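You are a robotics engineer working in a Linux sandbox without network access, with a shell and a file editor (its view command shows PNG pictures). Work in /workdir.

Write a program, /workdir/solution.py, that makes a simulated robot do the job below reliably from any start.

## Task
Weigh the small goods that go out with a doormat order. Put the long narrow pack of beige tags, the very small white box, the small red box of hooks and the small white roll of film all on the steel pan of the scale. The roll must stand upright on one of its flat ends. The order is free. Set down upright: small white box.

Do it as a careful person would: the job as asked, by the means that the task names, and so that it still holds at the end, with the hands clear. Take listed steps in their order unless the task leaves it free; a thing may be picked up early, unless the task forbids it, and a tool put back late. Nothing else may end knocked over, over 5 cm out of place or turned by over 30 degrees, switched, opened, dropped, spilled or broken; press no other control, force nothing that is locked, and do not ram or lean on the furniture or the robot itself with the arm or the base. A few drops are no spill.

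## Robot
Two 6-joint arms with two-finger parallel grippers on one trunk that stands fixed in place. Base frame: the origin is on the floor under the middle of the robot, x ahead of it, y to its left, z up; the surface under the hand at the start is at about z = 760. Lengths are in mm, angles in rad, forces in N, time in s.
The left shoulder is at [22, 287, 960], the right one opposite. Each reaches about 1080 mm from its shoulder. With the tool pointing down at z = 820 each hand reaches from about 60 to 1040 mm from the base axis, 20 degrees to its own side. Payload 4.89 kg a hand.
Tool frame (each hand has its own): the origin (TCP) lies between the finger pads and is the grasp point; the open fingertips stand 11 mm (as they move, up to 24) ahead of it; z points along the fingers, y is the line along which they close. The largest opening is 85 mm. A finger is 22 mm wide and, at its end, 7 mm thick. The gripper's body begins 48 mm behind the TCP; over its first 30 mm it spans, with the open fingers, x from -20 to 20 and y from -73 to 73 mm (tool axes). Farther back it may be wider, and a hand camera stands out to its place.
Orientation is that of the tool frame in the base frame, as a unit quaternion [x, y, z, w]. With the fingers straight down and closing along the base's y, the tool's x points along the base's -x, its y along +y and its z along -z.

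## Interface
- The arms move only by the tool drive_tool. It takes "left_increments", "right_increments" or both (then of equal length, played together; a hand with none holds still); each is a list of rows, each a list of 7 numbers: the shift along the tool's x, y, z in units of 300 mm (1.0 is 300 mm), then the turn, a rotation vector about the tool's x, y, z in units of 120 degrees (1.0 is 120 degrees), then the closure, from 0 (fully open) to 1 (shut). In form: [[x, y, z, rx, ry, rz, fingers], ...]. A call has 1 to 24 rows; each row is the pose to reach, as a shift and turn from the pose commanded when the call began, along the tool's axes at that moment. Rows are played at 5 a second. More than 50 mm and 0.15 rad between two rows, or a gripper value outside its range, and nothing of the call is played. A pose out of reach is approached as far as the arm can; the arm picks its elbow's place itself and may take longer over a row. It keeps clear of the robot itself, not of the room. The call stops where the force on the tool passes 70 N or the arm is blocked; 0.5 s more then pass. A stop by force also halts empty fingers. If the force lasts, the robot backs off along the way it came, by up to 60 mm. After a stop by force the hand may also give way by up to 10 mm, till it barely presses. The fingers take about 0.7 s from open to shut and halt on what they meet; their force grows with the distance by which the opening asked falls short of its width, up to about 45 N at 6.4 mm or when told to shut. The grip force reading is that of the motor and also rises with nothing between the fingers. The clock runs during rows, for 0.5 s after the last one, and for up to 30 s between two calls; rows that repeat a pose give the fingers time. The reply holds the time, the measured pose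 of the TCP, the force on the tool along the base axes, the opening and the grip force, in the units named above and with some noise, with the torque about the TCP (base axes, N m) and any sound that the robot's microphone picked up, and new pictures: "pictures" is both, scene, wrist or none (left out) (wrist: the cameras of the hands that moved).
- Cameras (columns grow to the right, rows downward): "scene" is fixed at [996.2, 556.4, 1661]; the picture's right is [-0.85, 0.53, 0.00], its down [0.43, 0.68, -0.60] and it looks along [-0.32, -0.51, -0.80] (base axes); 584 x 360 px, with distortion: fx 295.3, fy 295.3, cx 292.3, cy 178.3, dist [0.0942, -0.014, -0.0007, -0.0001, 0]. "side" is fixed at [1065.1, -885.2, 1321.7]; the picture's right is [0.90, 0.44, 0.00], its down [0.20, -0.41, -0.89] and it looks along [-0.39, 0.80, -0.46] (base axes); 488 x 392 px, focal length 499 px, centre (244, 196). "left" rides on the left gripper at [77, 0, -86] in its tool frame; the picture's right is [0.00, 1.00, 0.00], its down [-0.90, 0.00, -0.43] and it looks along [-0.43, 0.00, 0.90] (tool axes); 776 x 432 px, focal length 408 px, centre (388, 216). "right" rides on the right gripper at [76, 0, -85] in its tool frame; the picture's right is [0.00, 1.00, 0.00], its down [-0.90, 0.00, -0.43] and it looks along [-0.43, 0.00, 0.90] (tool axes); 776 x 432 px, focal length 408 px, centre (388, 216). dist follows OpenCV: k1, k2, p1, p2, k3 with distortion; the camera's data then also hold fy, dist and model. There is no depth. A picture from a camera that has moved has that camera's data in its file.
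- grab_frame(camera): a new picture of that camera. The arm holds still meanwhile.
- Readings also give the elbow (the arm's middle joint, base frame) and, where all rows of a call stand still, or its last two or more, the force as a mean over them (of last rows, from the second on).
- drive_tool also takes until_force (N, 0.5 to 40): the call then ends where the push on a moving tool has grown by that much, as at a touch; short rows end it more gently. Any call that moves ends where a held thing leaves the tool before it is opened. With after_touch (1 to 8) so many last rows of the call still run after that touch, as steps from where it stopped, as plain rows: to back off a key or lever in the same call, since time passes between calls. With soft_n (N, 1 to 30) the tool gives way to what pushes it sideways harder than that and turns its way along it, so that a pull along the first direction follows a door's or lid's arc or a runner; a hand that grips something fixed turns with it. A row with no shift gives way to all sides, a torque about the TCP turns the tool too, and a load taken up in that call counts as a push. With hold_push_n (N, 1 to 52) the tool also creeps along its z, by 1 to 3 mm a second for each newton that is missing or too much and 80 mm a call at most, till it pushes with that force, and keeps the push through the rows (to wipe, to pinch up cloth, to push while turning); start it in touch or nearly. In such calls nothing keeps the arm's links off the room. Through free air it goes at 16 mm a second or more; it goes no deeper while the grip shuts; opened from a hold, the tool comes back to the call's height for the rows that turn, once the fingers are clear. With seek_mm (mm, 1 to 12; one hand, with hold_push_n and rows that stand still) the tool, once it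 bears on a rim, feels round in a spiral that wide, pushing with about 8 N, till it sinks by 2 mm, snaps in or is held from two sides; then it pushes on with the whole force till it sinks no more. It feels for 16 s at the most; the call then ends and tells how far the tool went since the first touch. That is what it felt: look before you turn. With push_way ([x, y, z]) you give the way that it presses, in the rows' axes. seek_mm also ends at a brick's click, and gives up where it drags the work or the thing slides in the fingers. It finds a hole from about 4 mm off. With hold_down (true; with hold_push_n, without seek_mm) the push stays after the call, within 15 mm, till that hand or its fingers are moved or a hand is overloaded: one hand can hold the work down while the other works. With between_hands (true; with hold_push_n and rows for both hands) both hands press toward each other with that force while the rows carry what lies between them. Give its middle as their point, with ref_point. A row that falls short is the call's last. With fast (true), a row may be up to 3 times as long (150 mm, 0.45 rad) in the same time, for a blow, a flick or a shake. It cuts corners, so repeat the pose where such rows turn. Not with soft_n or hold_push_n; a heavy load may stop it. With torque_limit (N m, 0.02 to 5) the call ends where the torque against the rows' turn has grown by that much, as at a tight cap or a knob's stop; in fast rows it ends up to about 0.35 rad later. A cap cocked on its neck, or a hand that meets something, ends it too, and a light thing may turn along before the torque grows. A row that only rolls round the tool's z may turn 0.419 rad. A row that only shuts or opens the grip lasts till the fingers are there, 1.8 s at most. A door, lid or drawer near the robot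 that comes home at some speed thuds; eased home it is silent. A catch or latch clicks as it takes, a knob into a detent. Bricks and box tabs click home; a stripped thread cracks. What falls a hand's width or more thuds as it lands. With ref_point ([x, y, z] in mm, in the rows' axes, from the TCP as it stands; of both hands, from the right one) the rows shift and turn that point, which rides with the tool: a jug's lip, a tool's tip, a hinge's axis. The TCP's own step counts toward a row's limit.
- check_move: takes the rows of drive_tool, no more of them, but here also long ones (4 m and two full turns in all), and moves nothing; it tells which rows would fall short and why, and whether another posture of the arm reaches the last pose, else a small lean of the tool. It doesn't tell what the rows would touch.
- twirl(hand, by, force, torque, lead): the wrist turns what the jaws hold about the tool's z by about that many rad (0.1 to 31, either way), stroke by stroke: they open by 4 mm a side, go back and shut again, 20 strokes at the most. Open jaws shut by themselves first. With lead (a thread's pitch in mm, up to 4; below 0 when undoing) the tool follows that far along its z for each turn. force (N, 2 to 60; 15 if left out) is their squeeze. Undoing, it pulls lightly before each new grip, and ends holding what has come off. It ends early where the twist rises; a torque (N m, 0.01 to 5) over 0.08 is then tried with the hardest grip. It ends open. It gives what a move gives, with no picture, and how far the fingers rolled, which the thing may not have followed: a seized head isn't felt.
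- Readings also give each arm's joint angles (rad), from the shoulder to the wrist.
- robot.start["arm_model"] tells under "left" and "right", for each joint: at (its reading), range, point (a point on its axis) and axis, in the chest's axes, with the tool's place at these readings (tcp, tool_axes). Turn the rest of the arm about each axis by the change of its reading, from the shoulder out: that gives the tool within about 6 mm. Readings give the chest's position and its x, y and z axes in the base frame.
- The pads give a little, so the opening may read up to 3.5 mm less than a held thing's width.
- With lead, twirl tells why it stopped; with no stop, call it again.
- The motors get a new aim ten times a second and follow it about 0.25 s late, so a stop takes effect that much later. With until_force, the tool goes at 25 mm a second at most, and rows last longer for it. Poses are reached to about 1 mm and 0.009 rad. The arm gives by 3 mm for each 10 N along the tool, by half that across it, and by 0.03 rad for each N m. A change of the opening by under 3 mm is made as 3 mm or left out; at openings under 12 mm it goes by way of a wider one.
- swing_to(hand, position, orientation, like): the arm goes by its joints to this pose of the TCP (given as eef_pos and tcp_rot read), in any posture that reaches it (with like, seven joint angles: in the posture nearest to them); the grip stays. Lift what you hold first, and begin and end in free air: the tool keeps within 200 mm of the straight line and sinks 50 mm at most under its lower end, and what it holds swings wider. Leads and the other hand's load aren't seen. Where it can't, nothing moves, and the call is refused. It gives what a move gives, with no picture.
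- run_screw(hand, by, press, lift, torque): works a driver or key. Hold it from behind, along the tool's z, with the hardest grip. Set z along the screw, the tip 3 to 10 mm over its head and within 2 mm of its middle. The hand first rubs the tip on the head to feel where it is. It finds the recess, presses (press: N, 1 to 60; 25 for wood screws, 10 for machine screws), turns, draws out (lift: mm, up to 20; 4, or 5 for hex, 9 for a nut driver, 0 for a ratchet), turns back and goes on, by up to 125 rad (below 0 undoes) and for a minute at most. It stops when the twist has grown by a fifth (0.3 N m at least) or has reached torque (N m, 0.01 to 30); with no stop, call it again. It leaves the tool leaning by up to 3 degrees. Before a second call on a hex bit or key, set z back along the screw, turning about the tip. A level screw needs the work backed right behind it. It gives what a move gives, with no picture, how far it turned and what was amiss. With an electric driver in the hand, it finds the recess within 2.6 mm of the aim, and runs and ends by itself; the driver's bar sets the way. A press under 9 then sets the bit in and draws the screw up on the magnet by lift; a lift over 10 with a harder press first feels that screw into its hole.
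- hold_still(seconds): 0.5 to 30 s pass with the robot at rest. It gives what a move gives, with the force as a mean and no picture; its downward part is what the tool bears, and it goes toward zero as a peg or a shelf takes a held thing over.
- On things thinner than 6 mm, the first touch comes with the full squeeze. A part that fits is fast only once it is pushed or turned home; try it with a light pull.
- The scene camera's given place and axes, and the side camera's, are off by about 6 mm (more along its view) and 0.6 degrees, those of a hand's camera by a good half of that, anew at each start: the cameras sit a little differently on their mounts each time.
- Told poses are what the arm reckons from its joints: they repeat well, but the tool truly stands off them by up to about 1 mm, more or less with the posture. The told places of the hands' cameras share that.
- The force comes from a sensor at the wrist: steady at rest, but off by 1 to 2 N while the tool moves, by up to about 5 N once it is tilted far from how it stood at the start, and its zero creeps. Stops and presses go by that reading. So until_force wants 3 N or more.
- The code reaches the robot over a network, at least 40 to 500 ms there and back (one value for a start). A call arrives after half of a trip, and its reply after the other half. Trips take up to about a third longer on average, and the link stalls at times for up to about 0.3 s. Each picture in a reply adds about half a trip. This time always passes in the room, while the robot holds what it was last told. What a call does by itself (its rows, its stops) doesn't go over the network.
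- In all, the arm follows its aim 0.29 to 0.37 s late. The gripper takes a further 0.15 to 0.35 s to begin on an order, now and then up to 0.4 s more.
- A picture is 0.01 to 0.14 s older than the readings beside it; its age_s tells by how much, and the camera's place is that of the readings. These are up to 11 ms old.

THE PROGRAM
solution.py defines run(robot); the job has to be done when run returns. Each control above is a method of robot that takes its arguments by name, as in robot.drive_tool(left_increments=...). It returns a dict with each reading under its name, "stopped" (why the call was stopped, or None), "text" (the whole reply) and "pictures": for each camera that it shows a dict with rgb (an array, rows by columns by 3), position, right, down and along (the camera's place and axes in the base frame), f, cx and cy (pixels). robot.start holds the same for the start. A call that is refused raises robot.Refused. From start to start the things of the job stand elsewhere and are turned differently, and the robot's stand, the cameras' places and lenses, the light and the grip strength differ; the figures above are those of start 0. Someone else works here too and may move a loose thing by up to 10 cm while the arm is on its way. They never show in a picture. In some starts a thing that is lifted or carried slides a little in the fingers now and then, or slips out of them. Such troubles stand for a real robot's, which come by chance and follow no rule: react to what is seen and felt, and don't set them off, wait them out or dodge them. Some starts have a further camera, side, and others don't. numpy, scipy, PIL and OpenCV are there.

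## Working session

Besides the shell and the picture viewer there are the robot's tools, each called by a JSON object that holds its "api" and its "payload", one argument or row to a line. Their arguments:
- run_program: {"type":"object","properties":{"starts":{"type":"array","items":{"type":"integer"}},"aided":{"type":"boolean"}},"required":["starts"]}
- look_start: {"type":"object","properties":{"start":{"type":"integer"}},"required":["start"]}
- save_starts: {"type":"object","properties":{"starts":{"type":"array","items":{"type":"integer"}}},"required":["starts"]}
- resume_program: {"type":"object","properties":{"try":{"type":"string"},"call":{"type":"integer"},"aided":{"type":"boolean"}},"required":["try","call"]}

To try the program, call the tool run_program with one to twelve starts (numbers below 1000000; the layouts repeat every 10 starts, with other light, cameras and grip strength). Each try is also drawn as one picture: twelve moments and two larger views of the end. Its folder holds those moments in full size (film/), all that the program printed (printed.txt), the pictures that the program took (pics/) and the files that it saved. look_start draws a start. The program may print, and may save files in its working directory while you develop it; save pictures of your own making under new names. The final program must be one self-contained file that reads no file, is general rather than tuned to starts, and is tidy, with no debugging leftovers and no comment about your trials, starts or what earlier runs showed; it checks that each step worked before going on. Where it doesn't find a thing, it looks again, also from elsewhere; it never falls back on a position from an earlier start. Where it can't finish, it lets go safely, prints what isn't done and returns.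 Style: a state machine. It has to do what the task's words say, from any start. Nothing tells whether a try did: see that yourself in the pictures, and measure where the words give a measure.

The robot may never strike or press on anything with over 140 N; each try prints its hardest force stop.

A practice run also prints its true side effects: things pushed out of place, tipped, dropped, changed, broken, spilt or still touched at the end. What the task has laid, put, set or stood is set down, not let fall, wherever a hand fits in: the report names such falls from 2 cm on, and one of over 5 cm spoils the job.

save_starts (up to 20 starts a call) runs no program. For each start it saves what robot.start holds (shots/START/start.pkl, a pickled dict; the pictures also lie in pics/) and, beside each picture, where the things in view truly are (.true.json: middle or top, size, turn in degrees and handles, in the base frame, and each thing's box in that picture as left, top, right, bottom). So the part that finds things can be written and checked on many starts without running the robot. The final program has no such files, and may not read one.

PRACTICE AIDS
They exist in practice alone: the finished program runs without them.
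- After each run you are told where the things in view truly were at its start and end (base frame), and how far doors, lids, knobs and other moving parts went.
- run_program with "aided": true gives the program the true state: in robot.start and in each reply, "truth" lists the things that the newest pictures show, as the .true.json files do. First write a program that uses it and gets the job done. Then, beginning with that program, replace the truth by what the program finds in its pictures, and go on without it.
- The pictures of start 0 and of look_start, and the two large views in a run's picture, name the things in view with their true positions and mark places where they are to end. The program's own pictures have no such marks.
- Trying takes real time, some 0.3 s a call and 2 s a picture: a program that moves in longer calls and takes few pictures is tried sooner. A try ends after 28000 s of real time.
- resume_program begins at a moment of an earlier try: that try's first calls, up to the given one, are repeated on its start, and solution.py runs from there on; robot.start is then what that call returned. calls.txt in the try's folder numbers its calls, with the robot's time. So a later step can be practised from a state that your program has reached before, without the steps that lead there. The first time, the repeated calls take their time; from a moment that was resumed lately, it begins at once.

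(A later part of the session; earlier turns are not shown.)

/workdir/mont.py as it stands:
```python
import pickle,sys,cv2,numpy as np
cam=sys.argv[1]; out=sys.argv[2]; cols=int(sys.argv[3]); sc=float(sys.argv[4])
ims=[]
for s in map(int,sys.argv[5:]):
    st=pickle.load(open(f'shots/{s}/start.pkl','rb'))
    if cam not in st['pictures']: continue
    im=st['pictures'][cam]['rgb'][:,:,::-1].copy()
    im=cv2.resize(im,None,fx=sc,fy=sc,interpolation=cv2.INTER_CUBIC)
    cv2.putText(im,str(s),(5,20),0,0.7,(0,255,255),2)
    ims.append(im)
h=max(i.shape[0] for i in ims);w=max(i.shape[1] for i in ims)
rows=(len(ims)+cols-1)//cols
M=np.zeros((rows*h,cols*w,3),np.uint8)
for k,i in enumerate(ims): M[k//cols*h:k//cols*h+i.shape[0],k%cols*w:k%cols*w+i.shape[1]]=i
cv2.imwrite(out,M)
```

View /workdir/v/l.png

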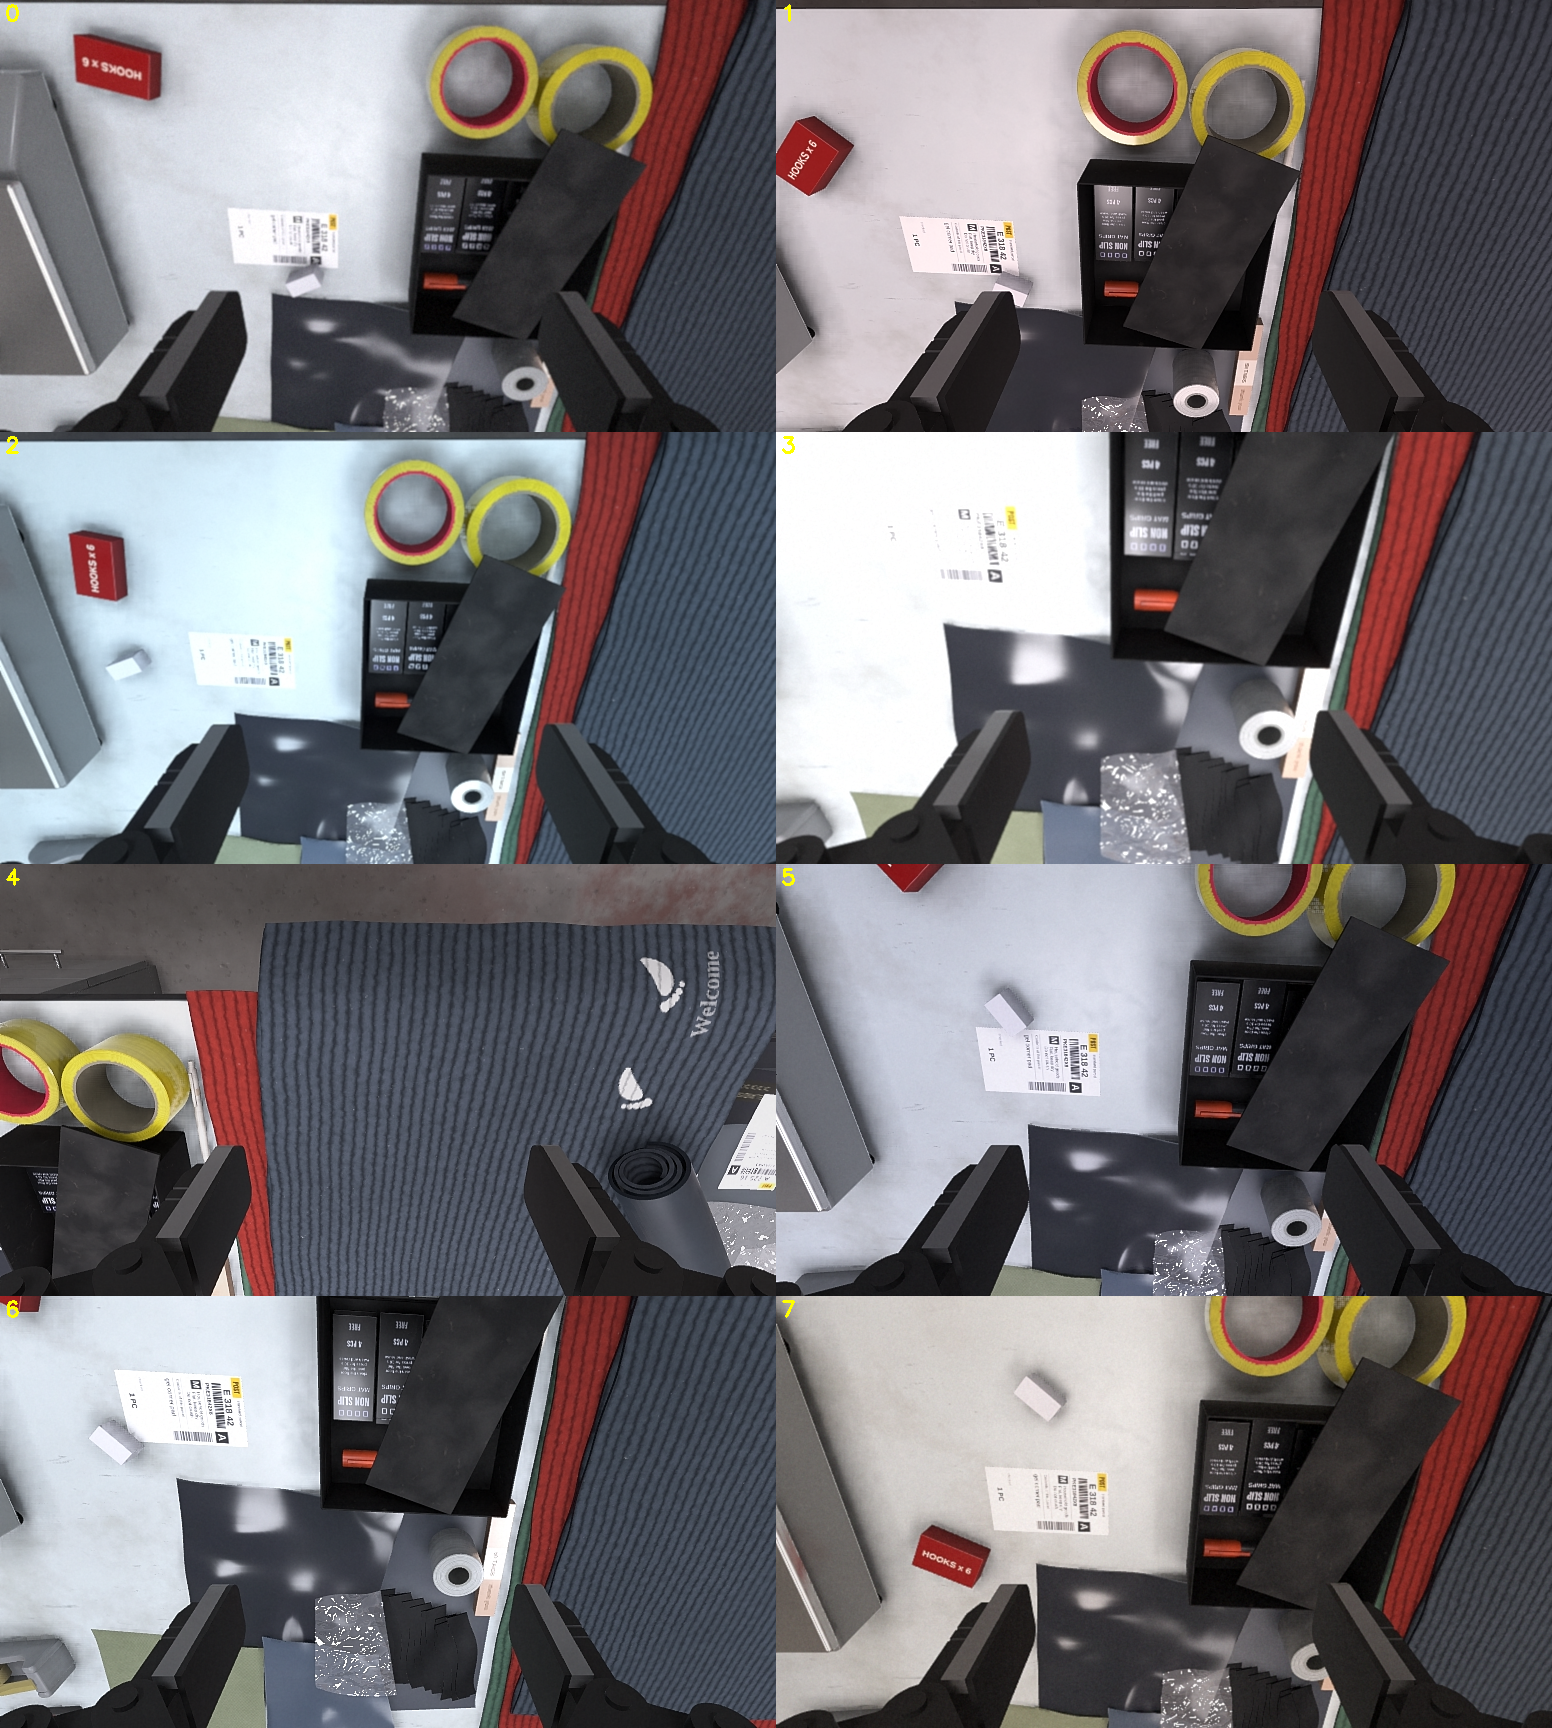

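View /workdir/v/r.png

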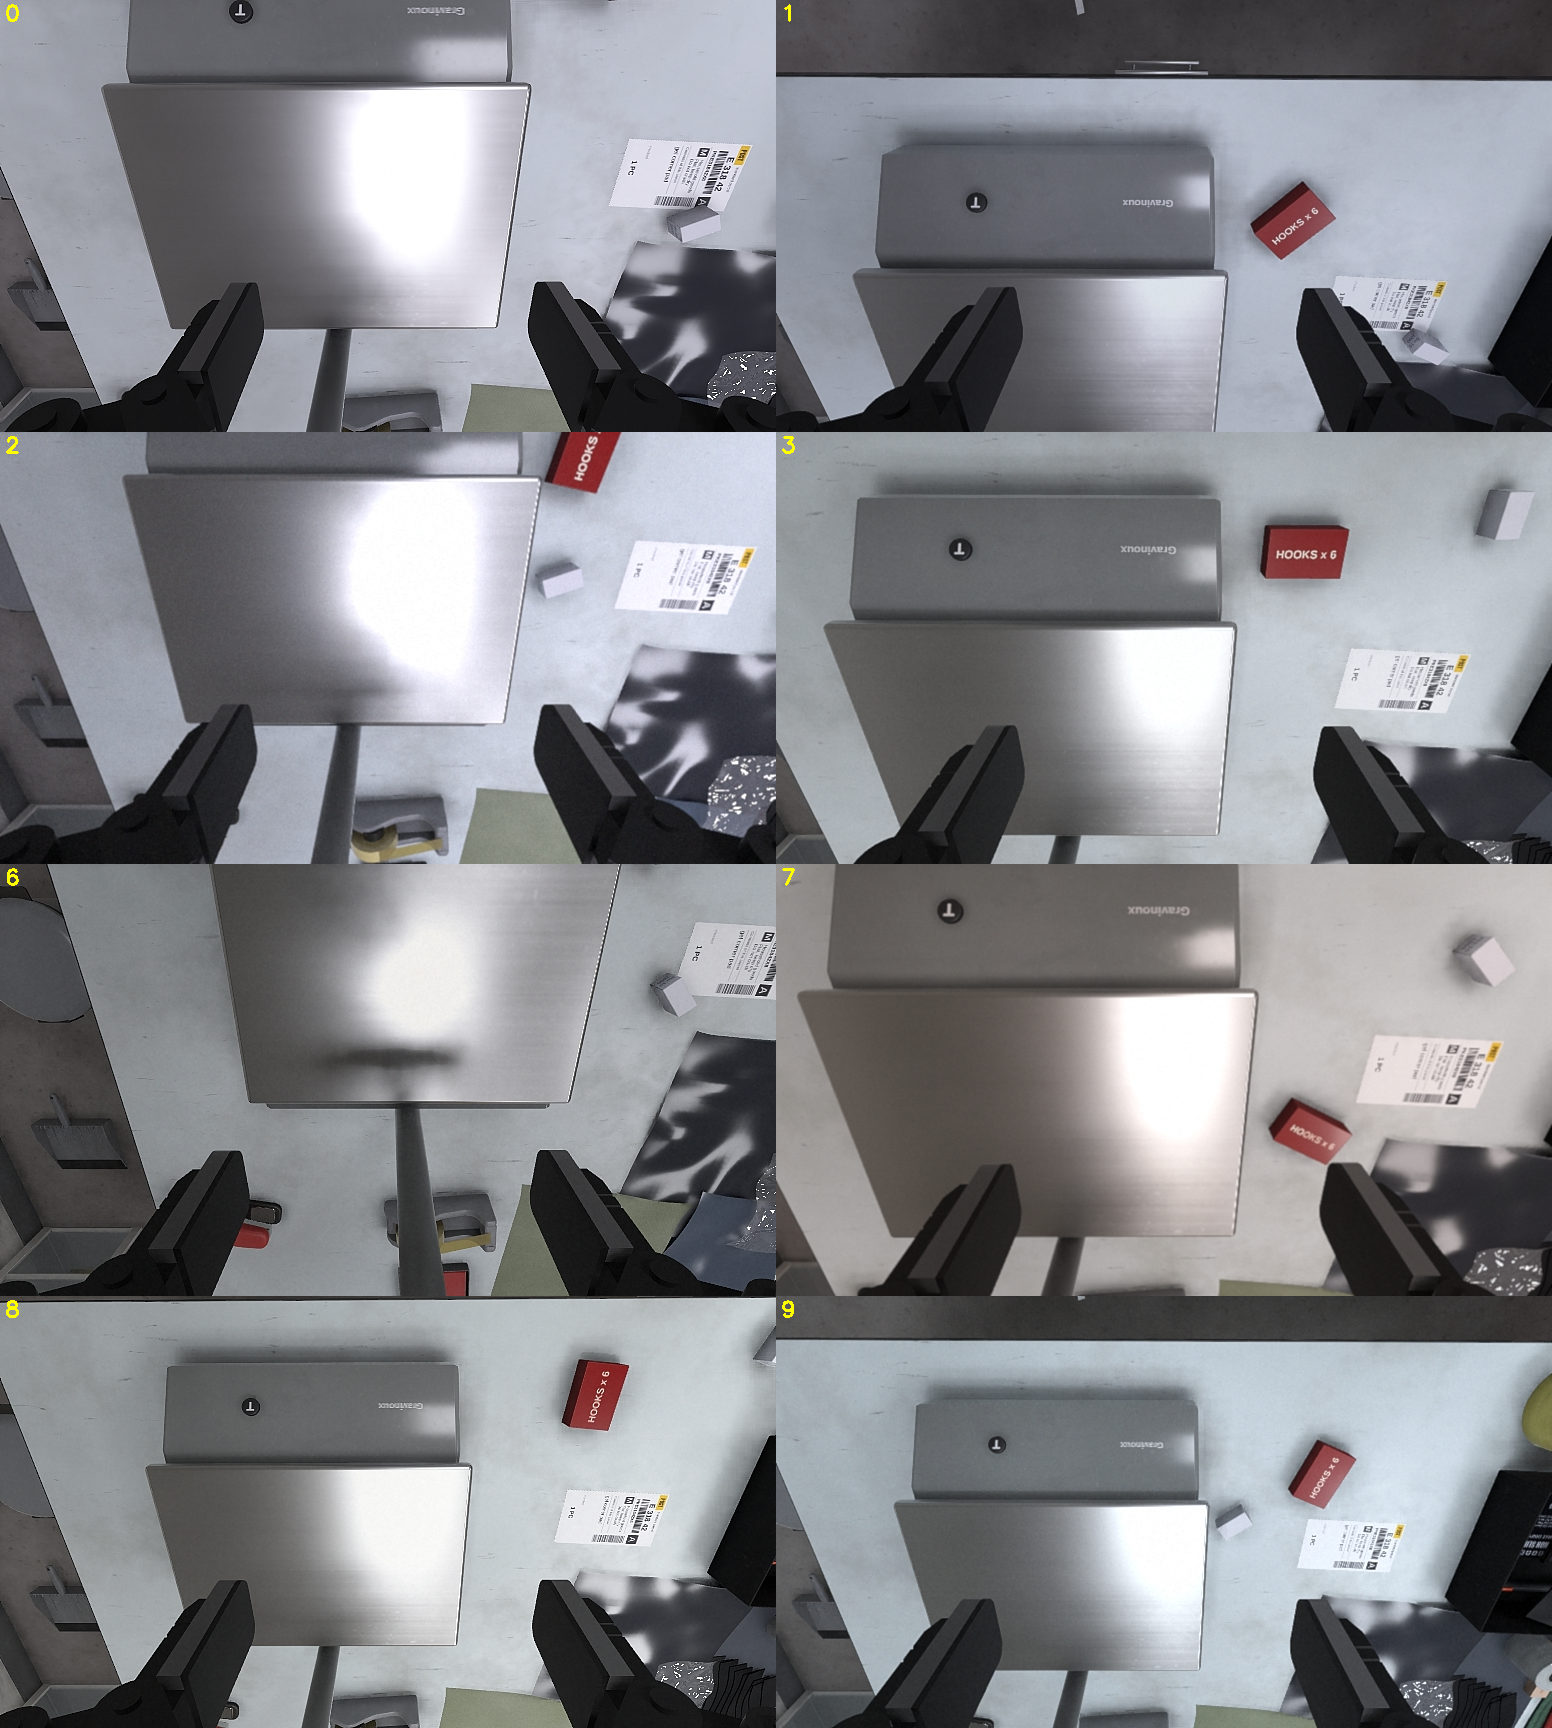

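View /workdir/v/s.png

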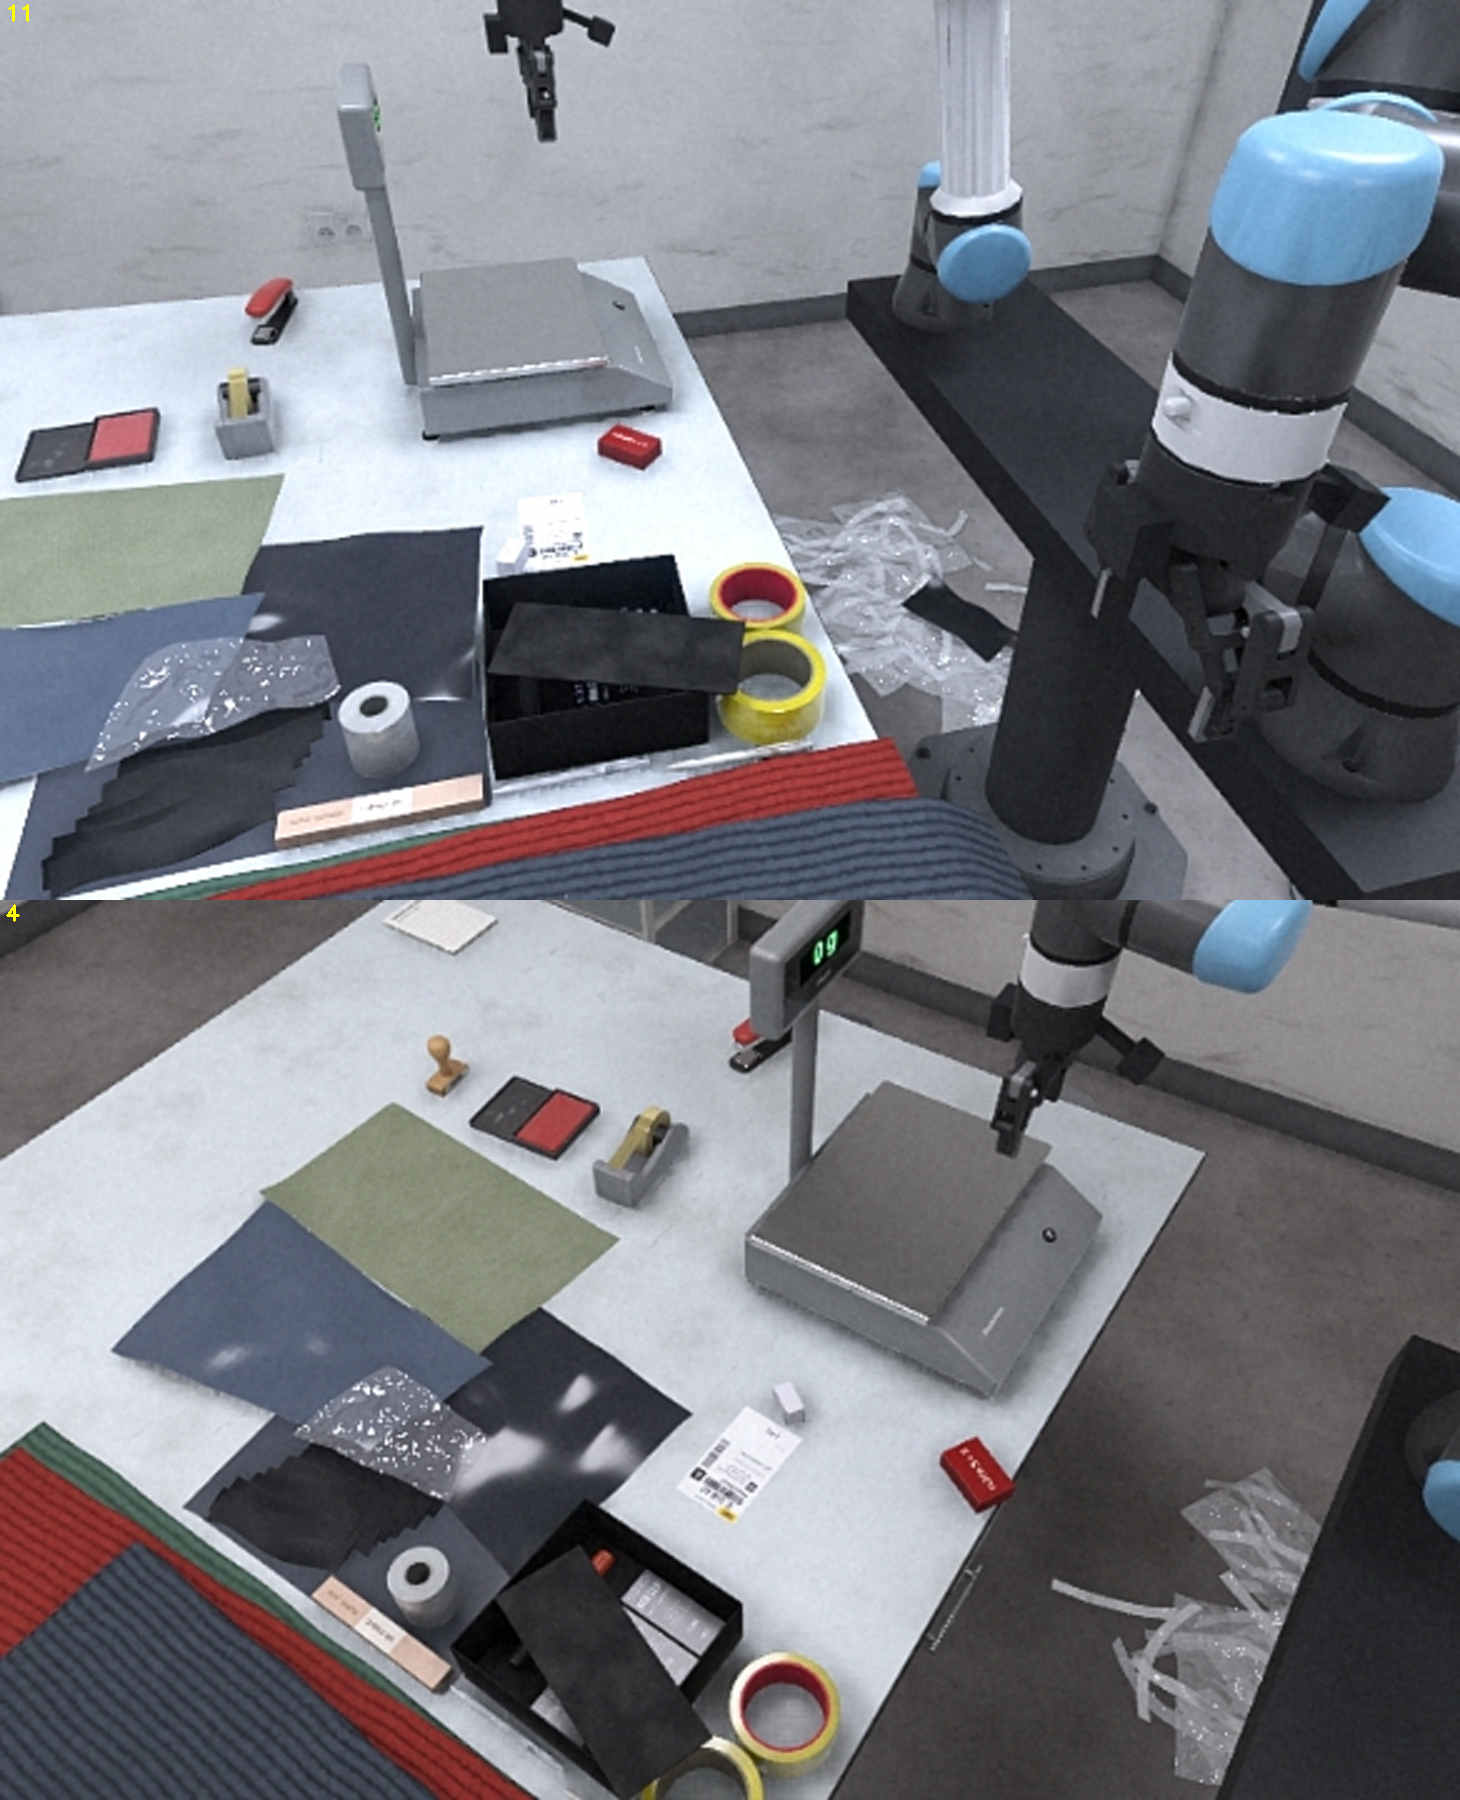

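```bash
cd /workdir; cat > kin.py <<'E'
import pickle,numpy as np
from scipy.spatial.transform import Rotation as Ro
st=pickle.load(open('shots/0/start.pkl','rb'))
for side in ('left','right'):
    m=st['arm_model'][side]
    at=np.array(m['at']);P=np.array(m['point']);A=np.array(m['axis'])
    def fk(q):
        R=np.eye(3);t=np.zeros(3);pts=[];axs=[]
        for i in range(7):
            pts.append(R@P[i]+t);axs.append(R@A[i])
            if np.linalg.norm(A[i])<.5: continue
            r=Ro.from_rotvec(A[i]/np.linalg.norm(A[i])*(q[i]-at[i])).as_matrix()
            t=t+R@(P[i]-r@P[i]);R=R@r
        return np.array(pts),np.array(axs),R@np.array(m['tcp'])+t,R@np.array(m['tool_axes']).T
    p,a,tcp,R=fk([0,0,0,np.pi/2,np.pi/2,np.pi/2,0])
    print(side);print(np.c_[p.round(1),a.round(3)]);print(tcp.round(1),R.round(3))
E
python3 kin.py; python3 mont.py side v/s.png 3 1.2 0 1 2 3 4 5
```

```text
left
[[ 60.  420.    0.    0.    0.   -1. ]
 [ 60.  282.    0.   -0.    1.    0. ]
 [ 60.  282.    0.    0.    0.    0. ]
 [ 60.1 413.  425.   -0.    1.    0. ]
 [452.  413.  425.    0.   -1.   -0. ]
 [452.1 286.  425.    1.    0.    0. ]
 [552.  286.  325.    0.   -0.    1. ]]
[552.  286.1 183. ] [[-1. -0. -0.]
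 [-0.  1.  0.]
 [ 0.  0. -1.]]
right
[[  60. -420.    0.    0.    0.    1.]
 [  60. -282.    0.   -0.    1.    0.]
 [  60. -282.    0.    0.    0.    0.]
 [  60. -413.  425.   -0.    1.   -0.]
 [ 452. -413.  425.    0.   -1.    0.]
 [ 452. -286.  425.   -1.   -0.   -0.]
 [ 552. -286.  325.    0.    0.   -1.]]
[ 551.9 -286.   183. ] [[-1. -0.  0.]
 [-0.  1.  0.]
 [-0.  0. -1.]]
```

View /workdir/v/s.png

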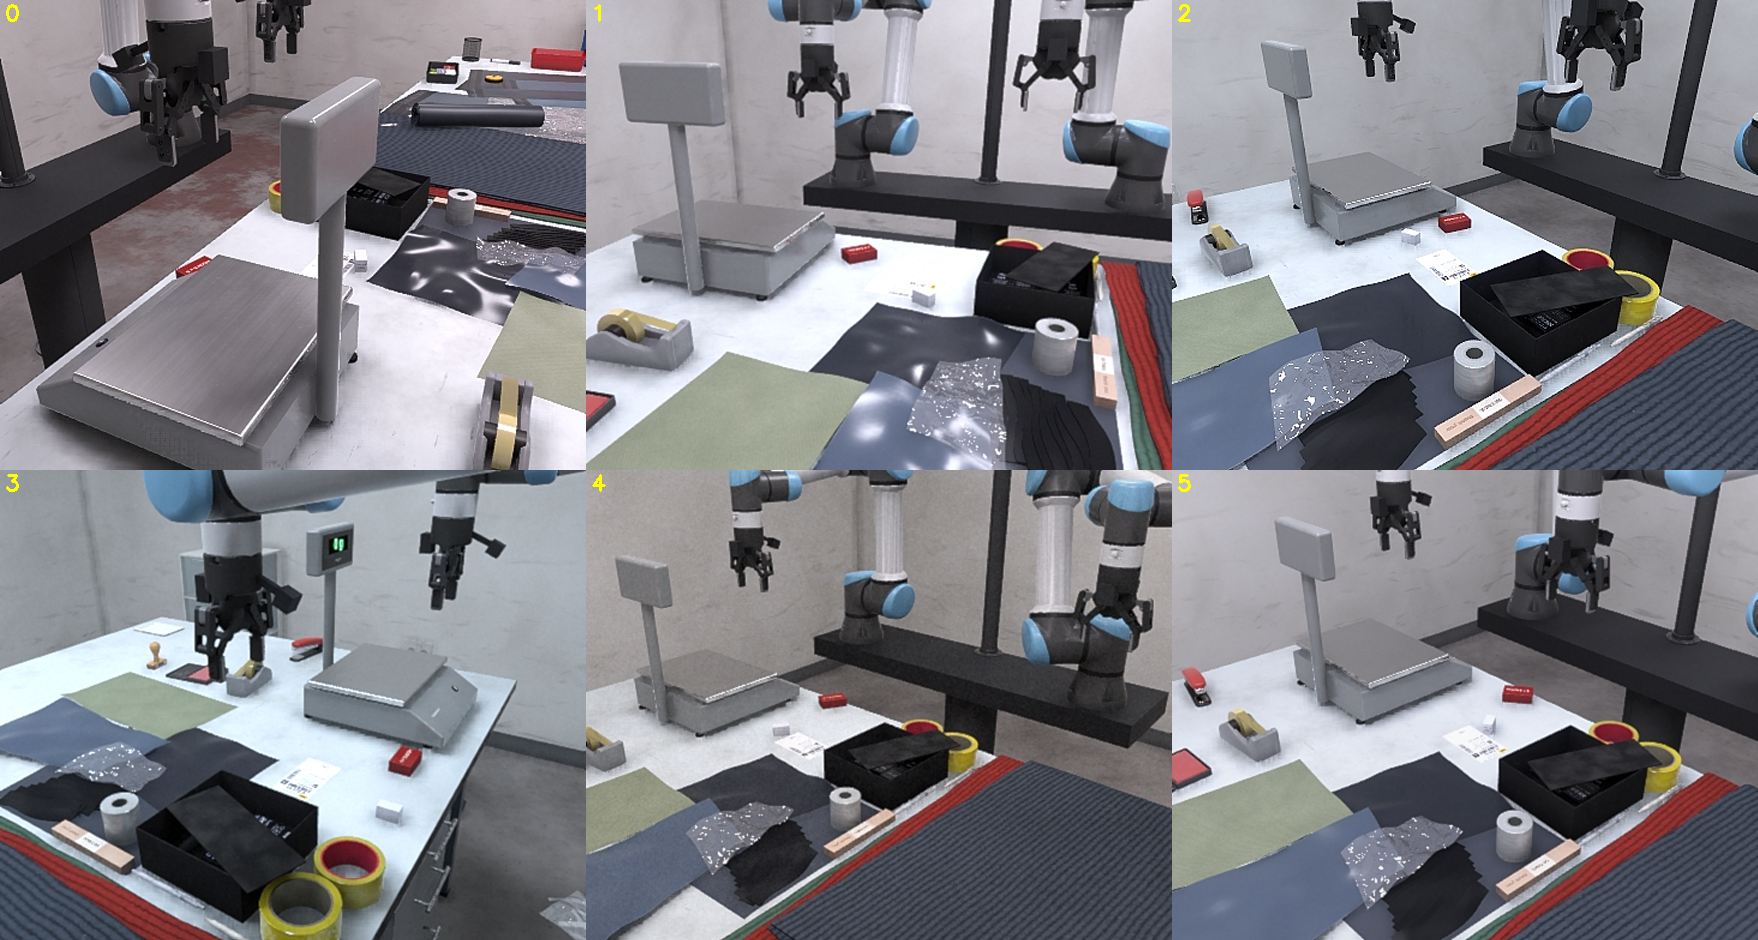

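```bash
cd /workdir; cat > dev.py <<'E'
import numpy as np, pickle, cv2, os
from scipy.spatial.transform import Rotation as Ro
DOWN=np.diag([-1.,1,-1])
def rz(a): return Ro.from_rotvec([0,0,a]).as_matrix()
def ry(a): return Ro.from_rotvec([0,a,0]).as_matrix()
def rx(a): return Ro.from_rotvec([a,0,0]).as_matrix()
def tool(yaw,pitch=0): return rz(yaw)@ry(-pitch)@DOWN
class Dev:
    def __init__(s,robot):
        s.r=robot; s.last=robot.start; s.grip={'left':0.,'right':0.}; s.truth={}; s.log=[]; s.note(robot.start)
    def note(s,rep):
        s.last={**s.last,**rep}
        tr=rep.get('truth')
        if tr:
            if isinstance(tr,dict): tr=tr.get('things',tr)
            for t in tr: s.truth[t['name']]=t
    def pose(s,h): return np.array(s.last[h+'_eef_pos']),Ro.from_quat(s.last[h+'_tcp_rot']).as_matrix()
    def move(s,h,p,R=None,step=45,turn=.14,grip=None,settle=0,**kw):
        if grip is not None: s.grip[h]=grip
        p=np.array(p,float)
        for _ in range(4):
            p0,R0=s.pose(h)
            R1=R0 if R is None else R
            rv=Ro.from_matrix(R0.T@R1).as_rotvec(); d=R0.T@(p-p0)
            n=int(max(1,np.ceil(np.linalg.norm(d)/step),np.ceil(np.linalg.norm(rv)/turn)))
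            m=min(n,24-settle)
            rows=[list(d*(i+1)/n/300)+list(rv*(i+1)/n/(2*np.pi/3))+[s.grip[h]] for i in range(m)]
            if m==n: rows+=[rows[-1]]*settle
            rep=s.r.drive_tool(**{h+'_increments':[[float(v) for v in r] for r in rows]},pictures='none',**kw); s.note(rep)
            if rep['stopped']: print('STOP',h,rep['stopped'],s.pose(h)[0],rep[h+'_finger_gap']); return rep
            if m==n: break
        e=np.linalg.norm(s.pose(h)[0]-p)
        if e>3: print('short',h,p,s.pose(h)[0],rep['text'][:300])
        return rep
    def fingers(s,h,g):
        s.grip[h]=g
        rep=s.r.drive_tool(**{h+'_increments':[[0,0,0,0,0,0,g]]*2},pictures='none'); s.note(rep); return rep
    def look(s,cam,tag=''):
        rep=s.r.grab_frame(camera=cam); s.note(rep)
        pic=dict(rep['pictures'][cam]); pic['rgb']=cv2.imencode('.png',pic['rgb'])[1]
        s.log.append(dict(tag=tag,cam=cam,pic=pic,truth=dict(s.truth),fresh=rep.get('truth'),read={k:v for k,v in s.last.items() if k.startswith(('left','right','clock'))}))
        return rep
    def save(s): pickle.dump(s.log,open('log.pkl','wb'))
E
cat > solution.py <<'E'
import sys; sys.path.insert(0,'/workdir')
from dev import *
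def run(robot):
    d=Dev(robot)
    print(type(robot.start.get('truth')), os.getcwd())
    for h in ('left','right'):
        p,_=d.pose(h); d.move(h,[p[0],p[1],1200])
    d.move('right',[480,-150,1150],tool(0))
    d.move('left',[480,330,1150],tool(0))
    # left camera looks level toward -y
    R=tool(-np.pi/2,np.radians(64.5))
    d.move('left',[480,100,1230],R)
    print(d.last['text'])
    for yaw in (0,np.pi/2):
        d.move('right',[480,-150,1150],tool(yaw))
        for g in (0,.5,1):
            r=d.fingers('right',g); print(g,r['right_finger_gap'],r['right_finger_force'])
            if yaw or g==0: d.look('left','grip')
    for g in (0.,.1,.2,.3,.4,.6,.7,.8,.9,1):
        r=d.fingers('right',g); print(g,r['right_finger_gap'],r['right_finger_force'])
        if g in (0,.3,.6,1): d.look('right','self')
    d.move('right',[350,-550,1200],tool(0),grip=0)
    d.move('left',[660,40,1100],R)
    d.look('left','scale')
    d.move('left',[660,0,930],tool(-np.pi/2,np.radians(45)))
    d.look('left','scale')
    print(d.last['text'])
    d.save()
E
```

```text
(no output)
```

{"api": "run_program", "payload": {
  "starts": [0],
  "aided": true
}}

```text
start 0: the program ran to its end; ended at 56 s after 36 calls; force stops 0; side effects: none; picture: runs/002_start0/film.png
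truly, at the start (base frame, mm): white film roll middle [878.0, 315.0, 792.0], turned -90.0 degrees; parcel scale pan top [710.0, -350.0, 865.0], turned -90.0 degrees; pack of kraft tags middle [892.0, 367.0, 769.0], turned -93.0 degrees; small white box middle [755.0, 38.0, 773.0], turned 24.0 degrees; red box of hooks middle [507.0, -125.0, 772.0], turned -105.0 degrees; parcel scale middle [690.0, -350.0, 970.0], turned -90.0 degrees; parcel scale tare button middle [546.0, -410.0, 824.0], slid to -0.0 (shut 0.0, open 2.0); amber parcel tape middle [518.0, 229.0, 782.0], turned -90.0 degrees; black divider board middle [672.0, 297.0, 835.0], turned -112.0 degrees; mat grip pack middle [663.0, 201.0, 776.0], turned -93.0 degrees; mat grip pack middle [661.0, 246.0, 776.0], turned -93.0 degrees; yellow parcel tape middle [536.0, 334.0, 784.0], turned -90.0 degrees; mat grip pack middle [669.0, 245.0, 768.0], turned -93.0 degrees; black grip box middle [697.0, 267.0, 797.0], turned -93.0 degrees; mat grip pack middle [671.0, 290.0, 776.0], turned -93.0 degrees; mat grip pack middle [670.0, 334.0, 776.0], turned -93.0 degrees
truly, at the end (base frame, mm): white film roll middle [878.0, 315.0, 792.0], turned -90.0 degrees; parcel scale pan top [710.0, -350.0, 865.0], turned -90.0 degrees; pack of kraft tags middle [892.0, 367.0, 769.0], turned -93.0 degrees; small white box middle [755.0, 38.0, 773.0], turned 24.0 degrees; red box of hooks middle [507.0, -125.0, 772.0], turned -105.0 degrees; shipping label middle [705.0, 15.0, 761.0], its own corners [[664.0, -48.0, 761.0], [740.0, -52.0, 761.0], [746.0, 78.0, 761.0], [670.0, 82.0, 761.0]], 100% lying open; mat grip pack middle [663.0, 201.0, 776.0], turned -93.0 degrees; mat grip pack middle [661.0, 246.0, 776.0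], turned -93.0 degrees; black grip box middle [697.0, 267.0, 797.0], turned -93.0 degrees; amber parcel tape middle [518.0, 229.0, 782.0], turned -90.0 degrees; black divider board middle [672.0, 297.0, 835.0], turned -112.0 degrees; orange crayon marker middle [759.0, 256.0, 774.0], turned 177.0 degrees; mat grip pack middle [671.0, 290.0, 776.0], turned -93.0 degrees; used dark mailer middle [951.0, 89.0, 765.0], its own corners [[785.0, -10.0, 763.0], [1110.0, -50.0, 760.0], [1100.0, 185.0, 769.0], [810.0, 260.0, 761.0]], 100% lying open; parcel scale middle [690.0, -350.0, 970.0], turned -90.0 degrees; mat grip pack middle [670.0, 334.0, 776.0], turned -93.0 degrees
truly, parts that move: parcel scale tare button slides from 0 (shut) to 2 (open) mm: -0 at the start, -0 to -0 on the way, -0 at the end
<class 'list'> /workdir/runs/002_start0
clock: 10.4
left_eef_pos: [480.6, 100.1, 1228.7]
left_tcp_rot: [0.599, 0.599, -0.377, 0.375]
left_force: [0.5, 1.5, 2.2]
left_wrist_torque: [0.16, 0.01, -0.04]
left_finger_gap: 85.1
left_finger_force: 0.0
left_joint angles: [-0.077, -0.183, 0.0, 1.826, 1.48, 0.456, -1.749]
left_elbow: [-16.9, 406.8, 1377.9]
right_eef_pos: [479.3, -150.0, 1150.7]
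right_tcp_rot: [0.001, 1.0, 0.001, 0.0]
right_force: [0.6, -0.2, 0.3]
right_wrist_torque: [0.04, 0.09, -0.01]
right_finger_gap: 85.1
right_finger_force: 0.0
right_joint angles: [0.298, -0.026, 0.0, 1.578, 1.552, 1.569, 0.3]
right_elbow: [47.1, -417.0, 1384.9]
left joints allow a turn about the tool's z of: [1.222, -4.712]
chest position: [0.0, 0.1, 960.0]
chest axes: [[1.0, 0.0, 0.0], [0.0, 1.0, 0.0], [0.0, 0.0, 1.0]]
0 85.1 0.0
0.5 42.8 0.0
1 0.0 35.9
0 85.1 0.1
0.5 42.3 0.2
1 0.0 34.5
0.0 84.9 0.1
0.1 76.8 0.1
0.2 68.1 0.1
0.3 60.0 0.1
0.4 50.8 0.1
0.6 34.0 0.2
0.7 26.0 0.0
0.8 16.8 0.2
0.9 7.6 0.1
1 0.0 35.9
taken
```

```bash
cd /workdir; ls runs/ runs/002_start0 runs/002_start0/pics; head -c 1500 runs/002_start0/calls.txt; cat > sheet.py <<'E'
import sys,cv2,numpy as np
out=sys.argv[1]; cols=int(sys.argv[2]); sc=float(sys.argv[3])
ims=[]
for f in sys.argv[4:]:
    im=cv2.imread(f); im=cv2.resize(im,None,fx=sc,fy=sc,interpolation=cv2.INTER_AREA if sc<1 else cv2.INTER_CUBIC)
    cv2.putText(im,f.split('/')[-3][-12:]+' '+f.split('/')[-1][:-4] if f.count('/')>1 else f,(5,16),0,0.5,(0,255,255),1); ims.append(im)
h=max(i.shape[0] for i in ims);w=max(i.shape[1] for i in ims)
rows=(len(ims)+cols-1)//cols
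M=np.zeros((rows*h,cols*w,3),np.uint8)
for k,i in enumerate(ims): M[k//cols*h:k//cols*h+i.shape[0],k%cols*w:k%cols*w+i.shape[1]]=i
cv2.imwrite(out,M)
E
python3 sheet.py v/a.png 2 1 $(ls runs/002_start0/pics/*.png | grep -v 000_)
```

```text
runs/:
002_start0

runs/002_start0:
calls.txt
film
film.png
log.pkl
pics
printed.txt
solution.py

runs/002_start0/pics:
000_left.json
000_left.png
000_right.json
000_right.png
000_scene.json
000_scene.png
000_side.json
000_side.png
010_left.json
010_left.png
016_left.json
016_left.png
018_left.json
018_left.png
021_left.json
021_left.png
023_right.json
023_right.png
029_right.json
029_right.png
032_right.json
032_right.png
039_right.json
039_right.png
043_left.json
043_left.png
045_left.json
045_left.png
1 1.3 s drive_tool
2 2.8 s drive_tool
3 4.7 s drive_tool
4 6.7 s drive_tool
5 10.4 s drive_tool
6 11.5 s drive_tool
7 12.8 s drive_tool
8 13.1 s grab_frame
9 15.2 s drive_tool
10 17.1 s drive_tool
11 20.4 s drive_tool
12 22.8 s drive_tool
13 23.0 s grab_frame
14 25.4 s drive_tool
15 25.6 s grab_frame
16 27.7 s drive_tool
17 28.0 s grab_frame
18 30.5 s drive_tool
19 30.8 s grab_frame
20 32.7 s drive_tool
21 34.4 s drive_tool
22 36.1 s drive_tool
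23 36.4 s grab_frame
24 38.3 s drive_tool
25 40.0 s drive_tool
26 40.3 s grab_frame
27 42.2 s drive_tool
28 43.9 s drive_tool
29 45.6 s drive_tool
30 47.3 s drive_tool
31 47.6 s grab_frame
32 51.1 s drive_tool
33 53.2 s drive_tool
34 53.5 s grab_frame
35 55.4 s drive_tool
36 55.7 s grab_frame
```

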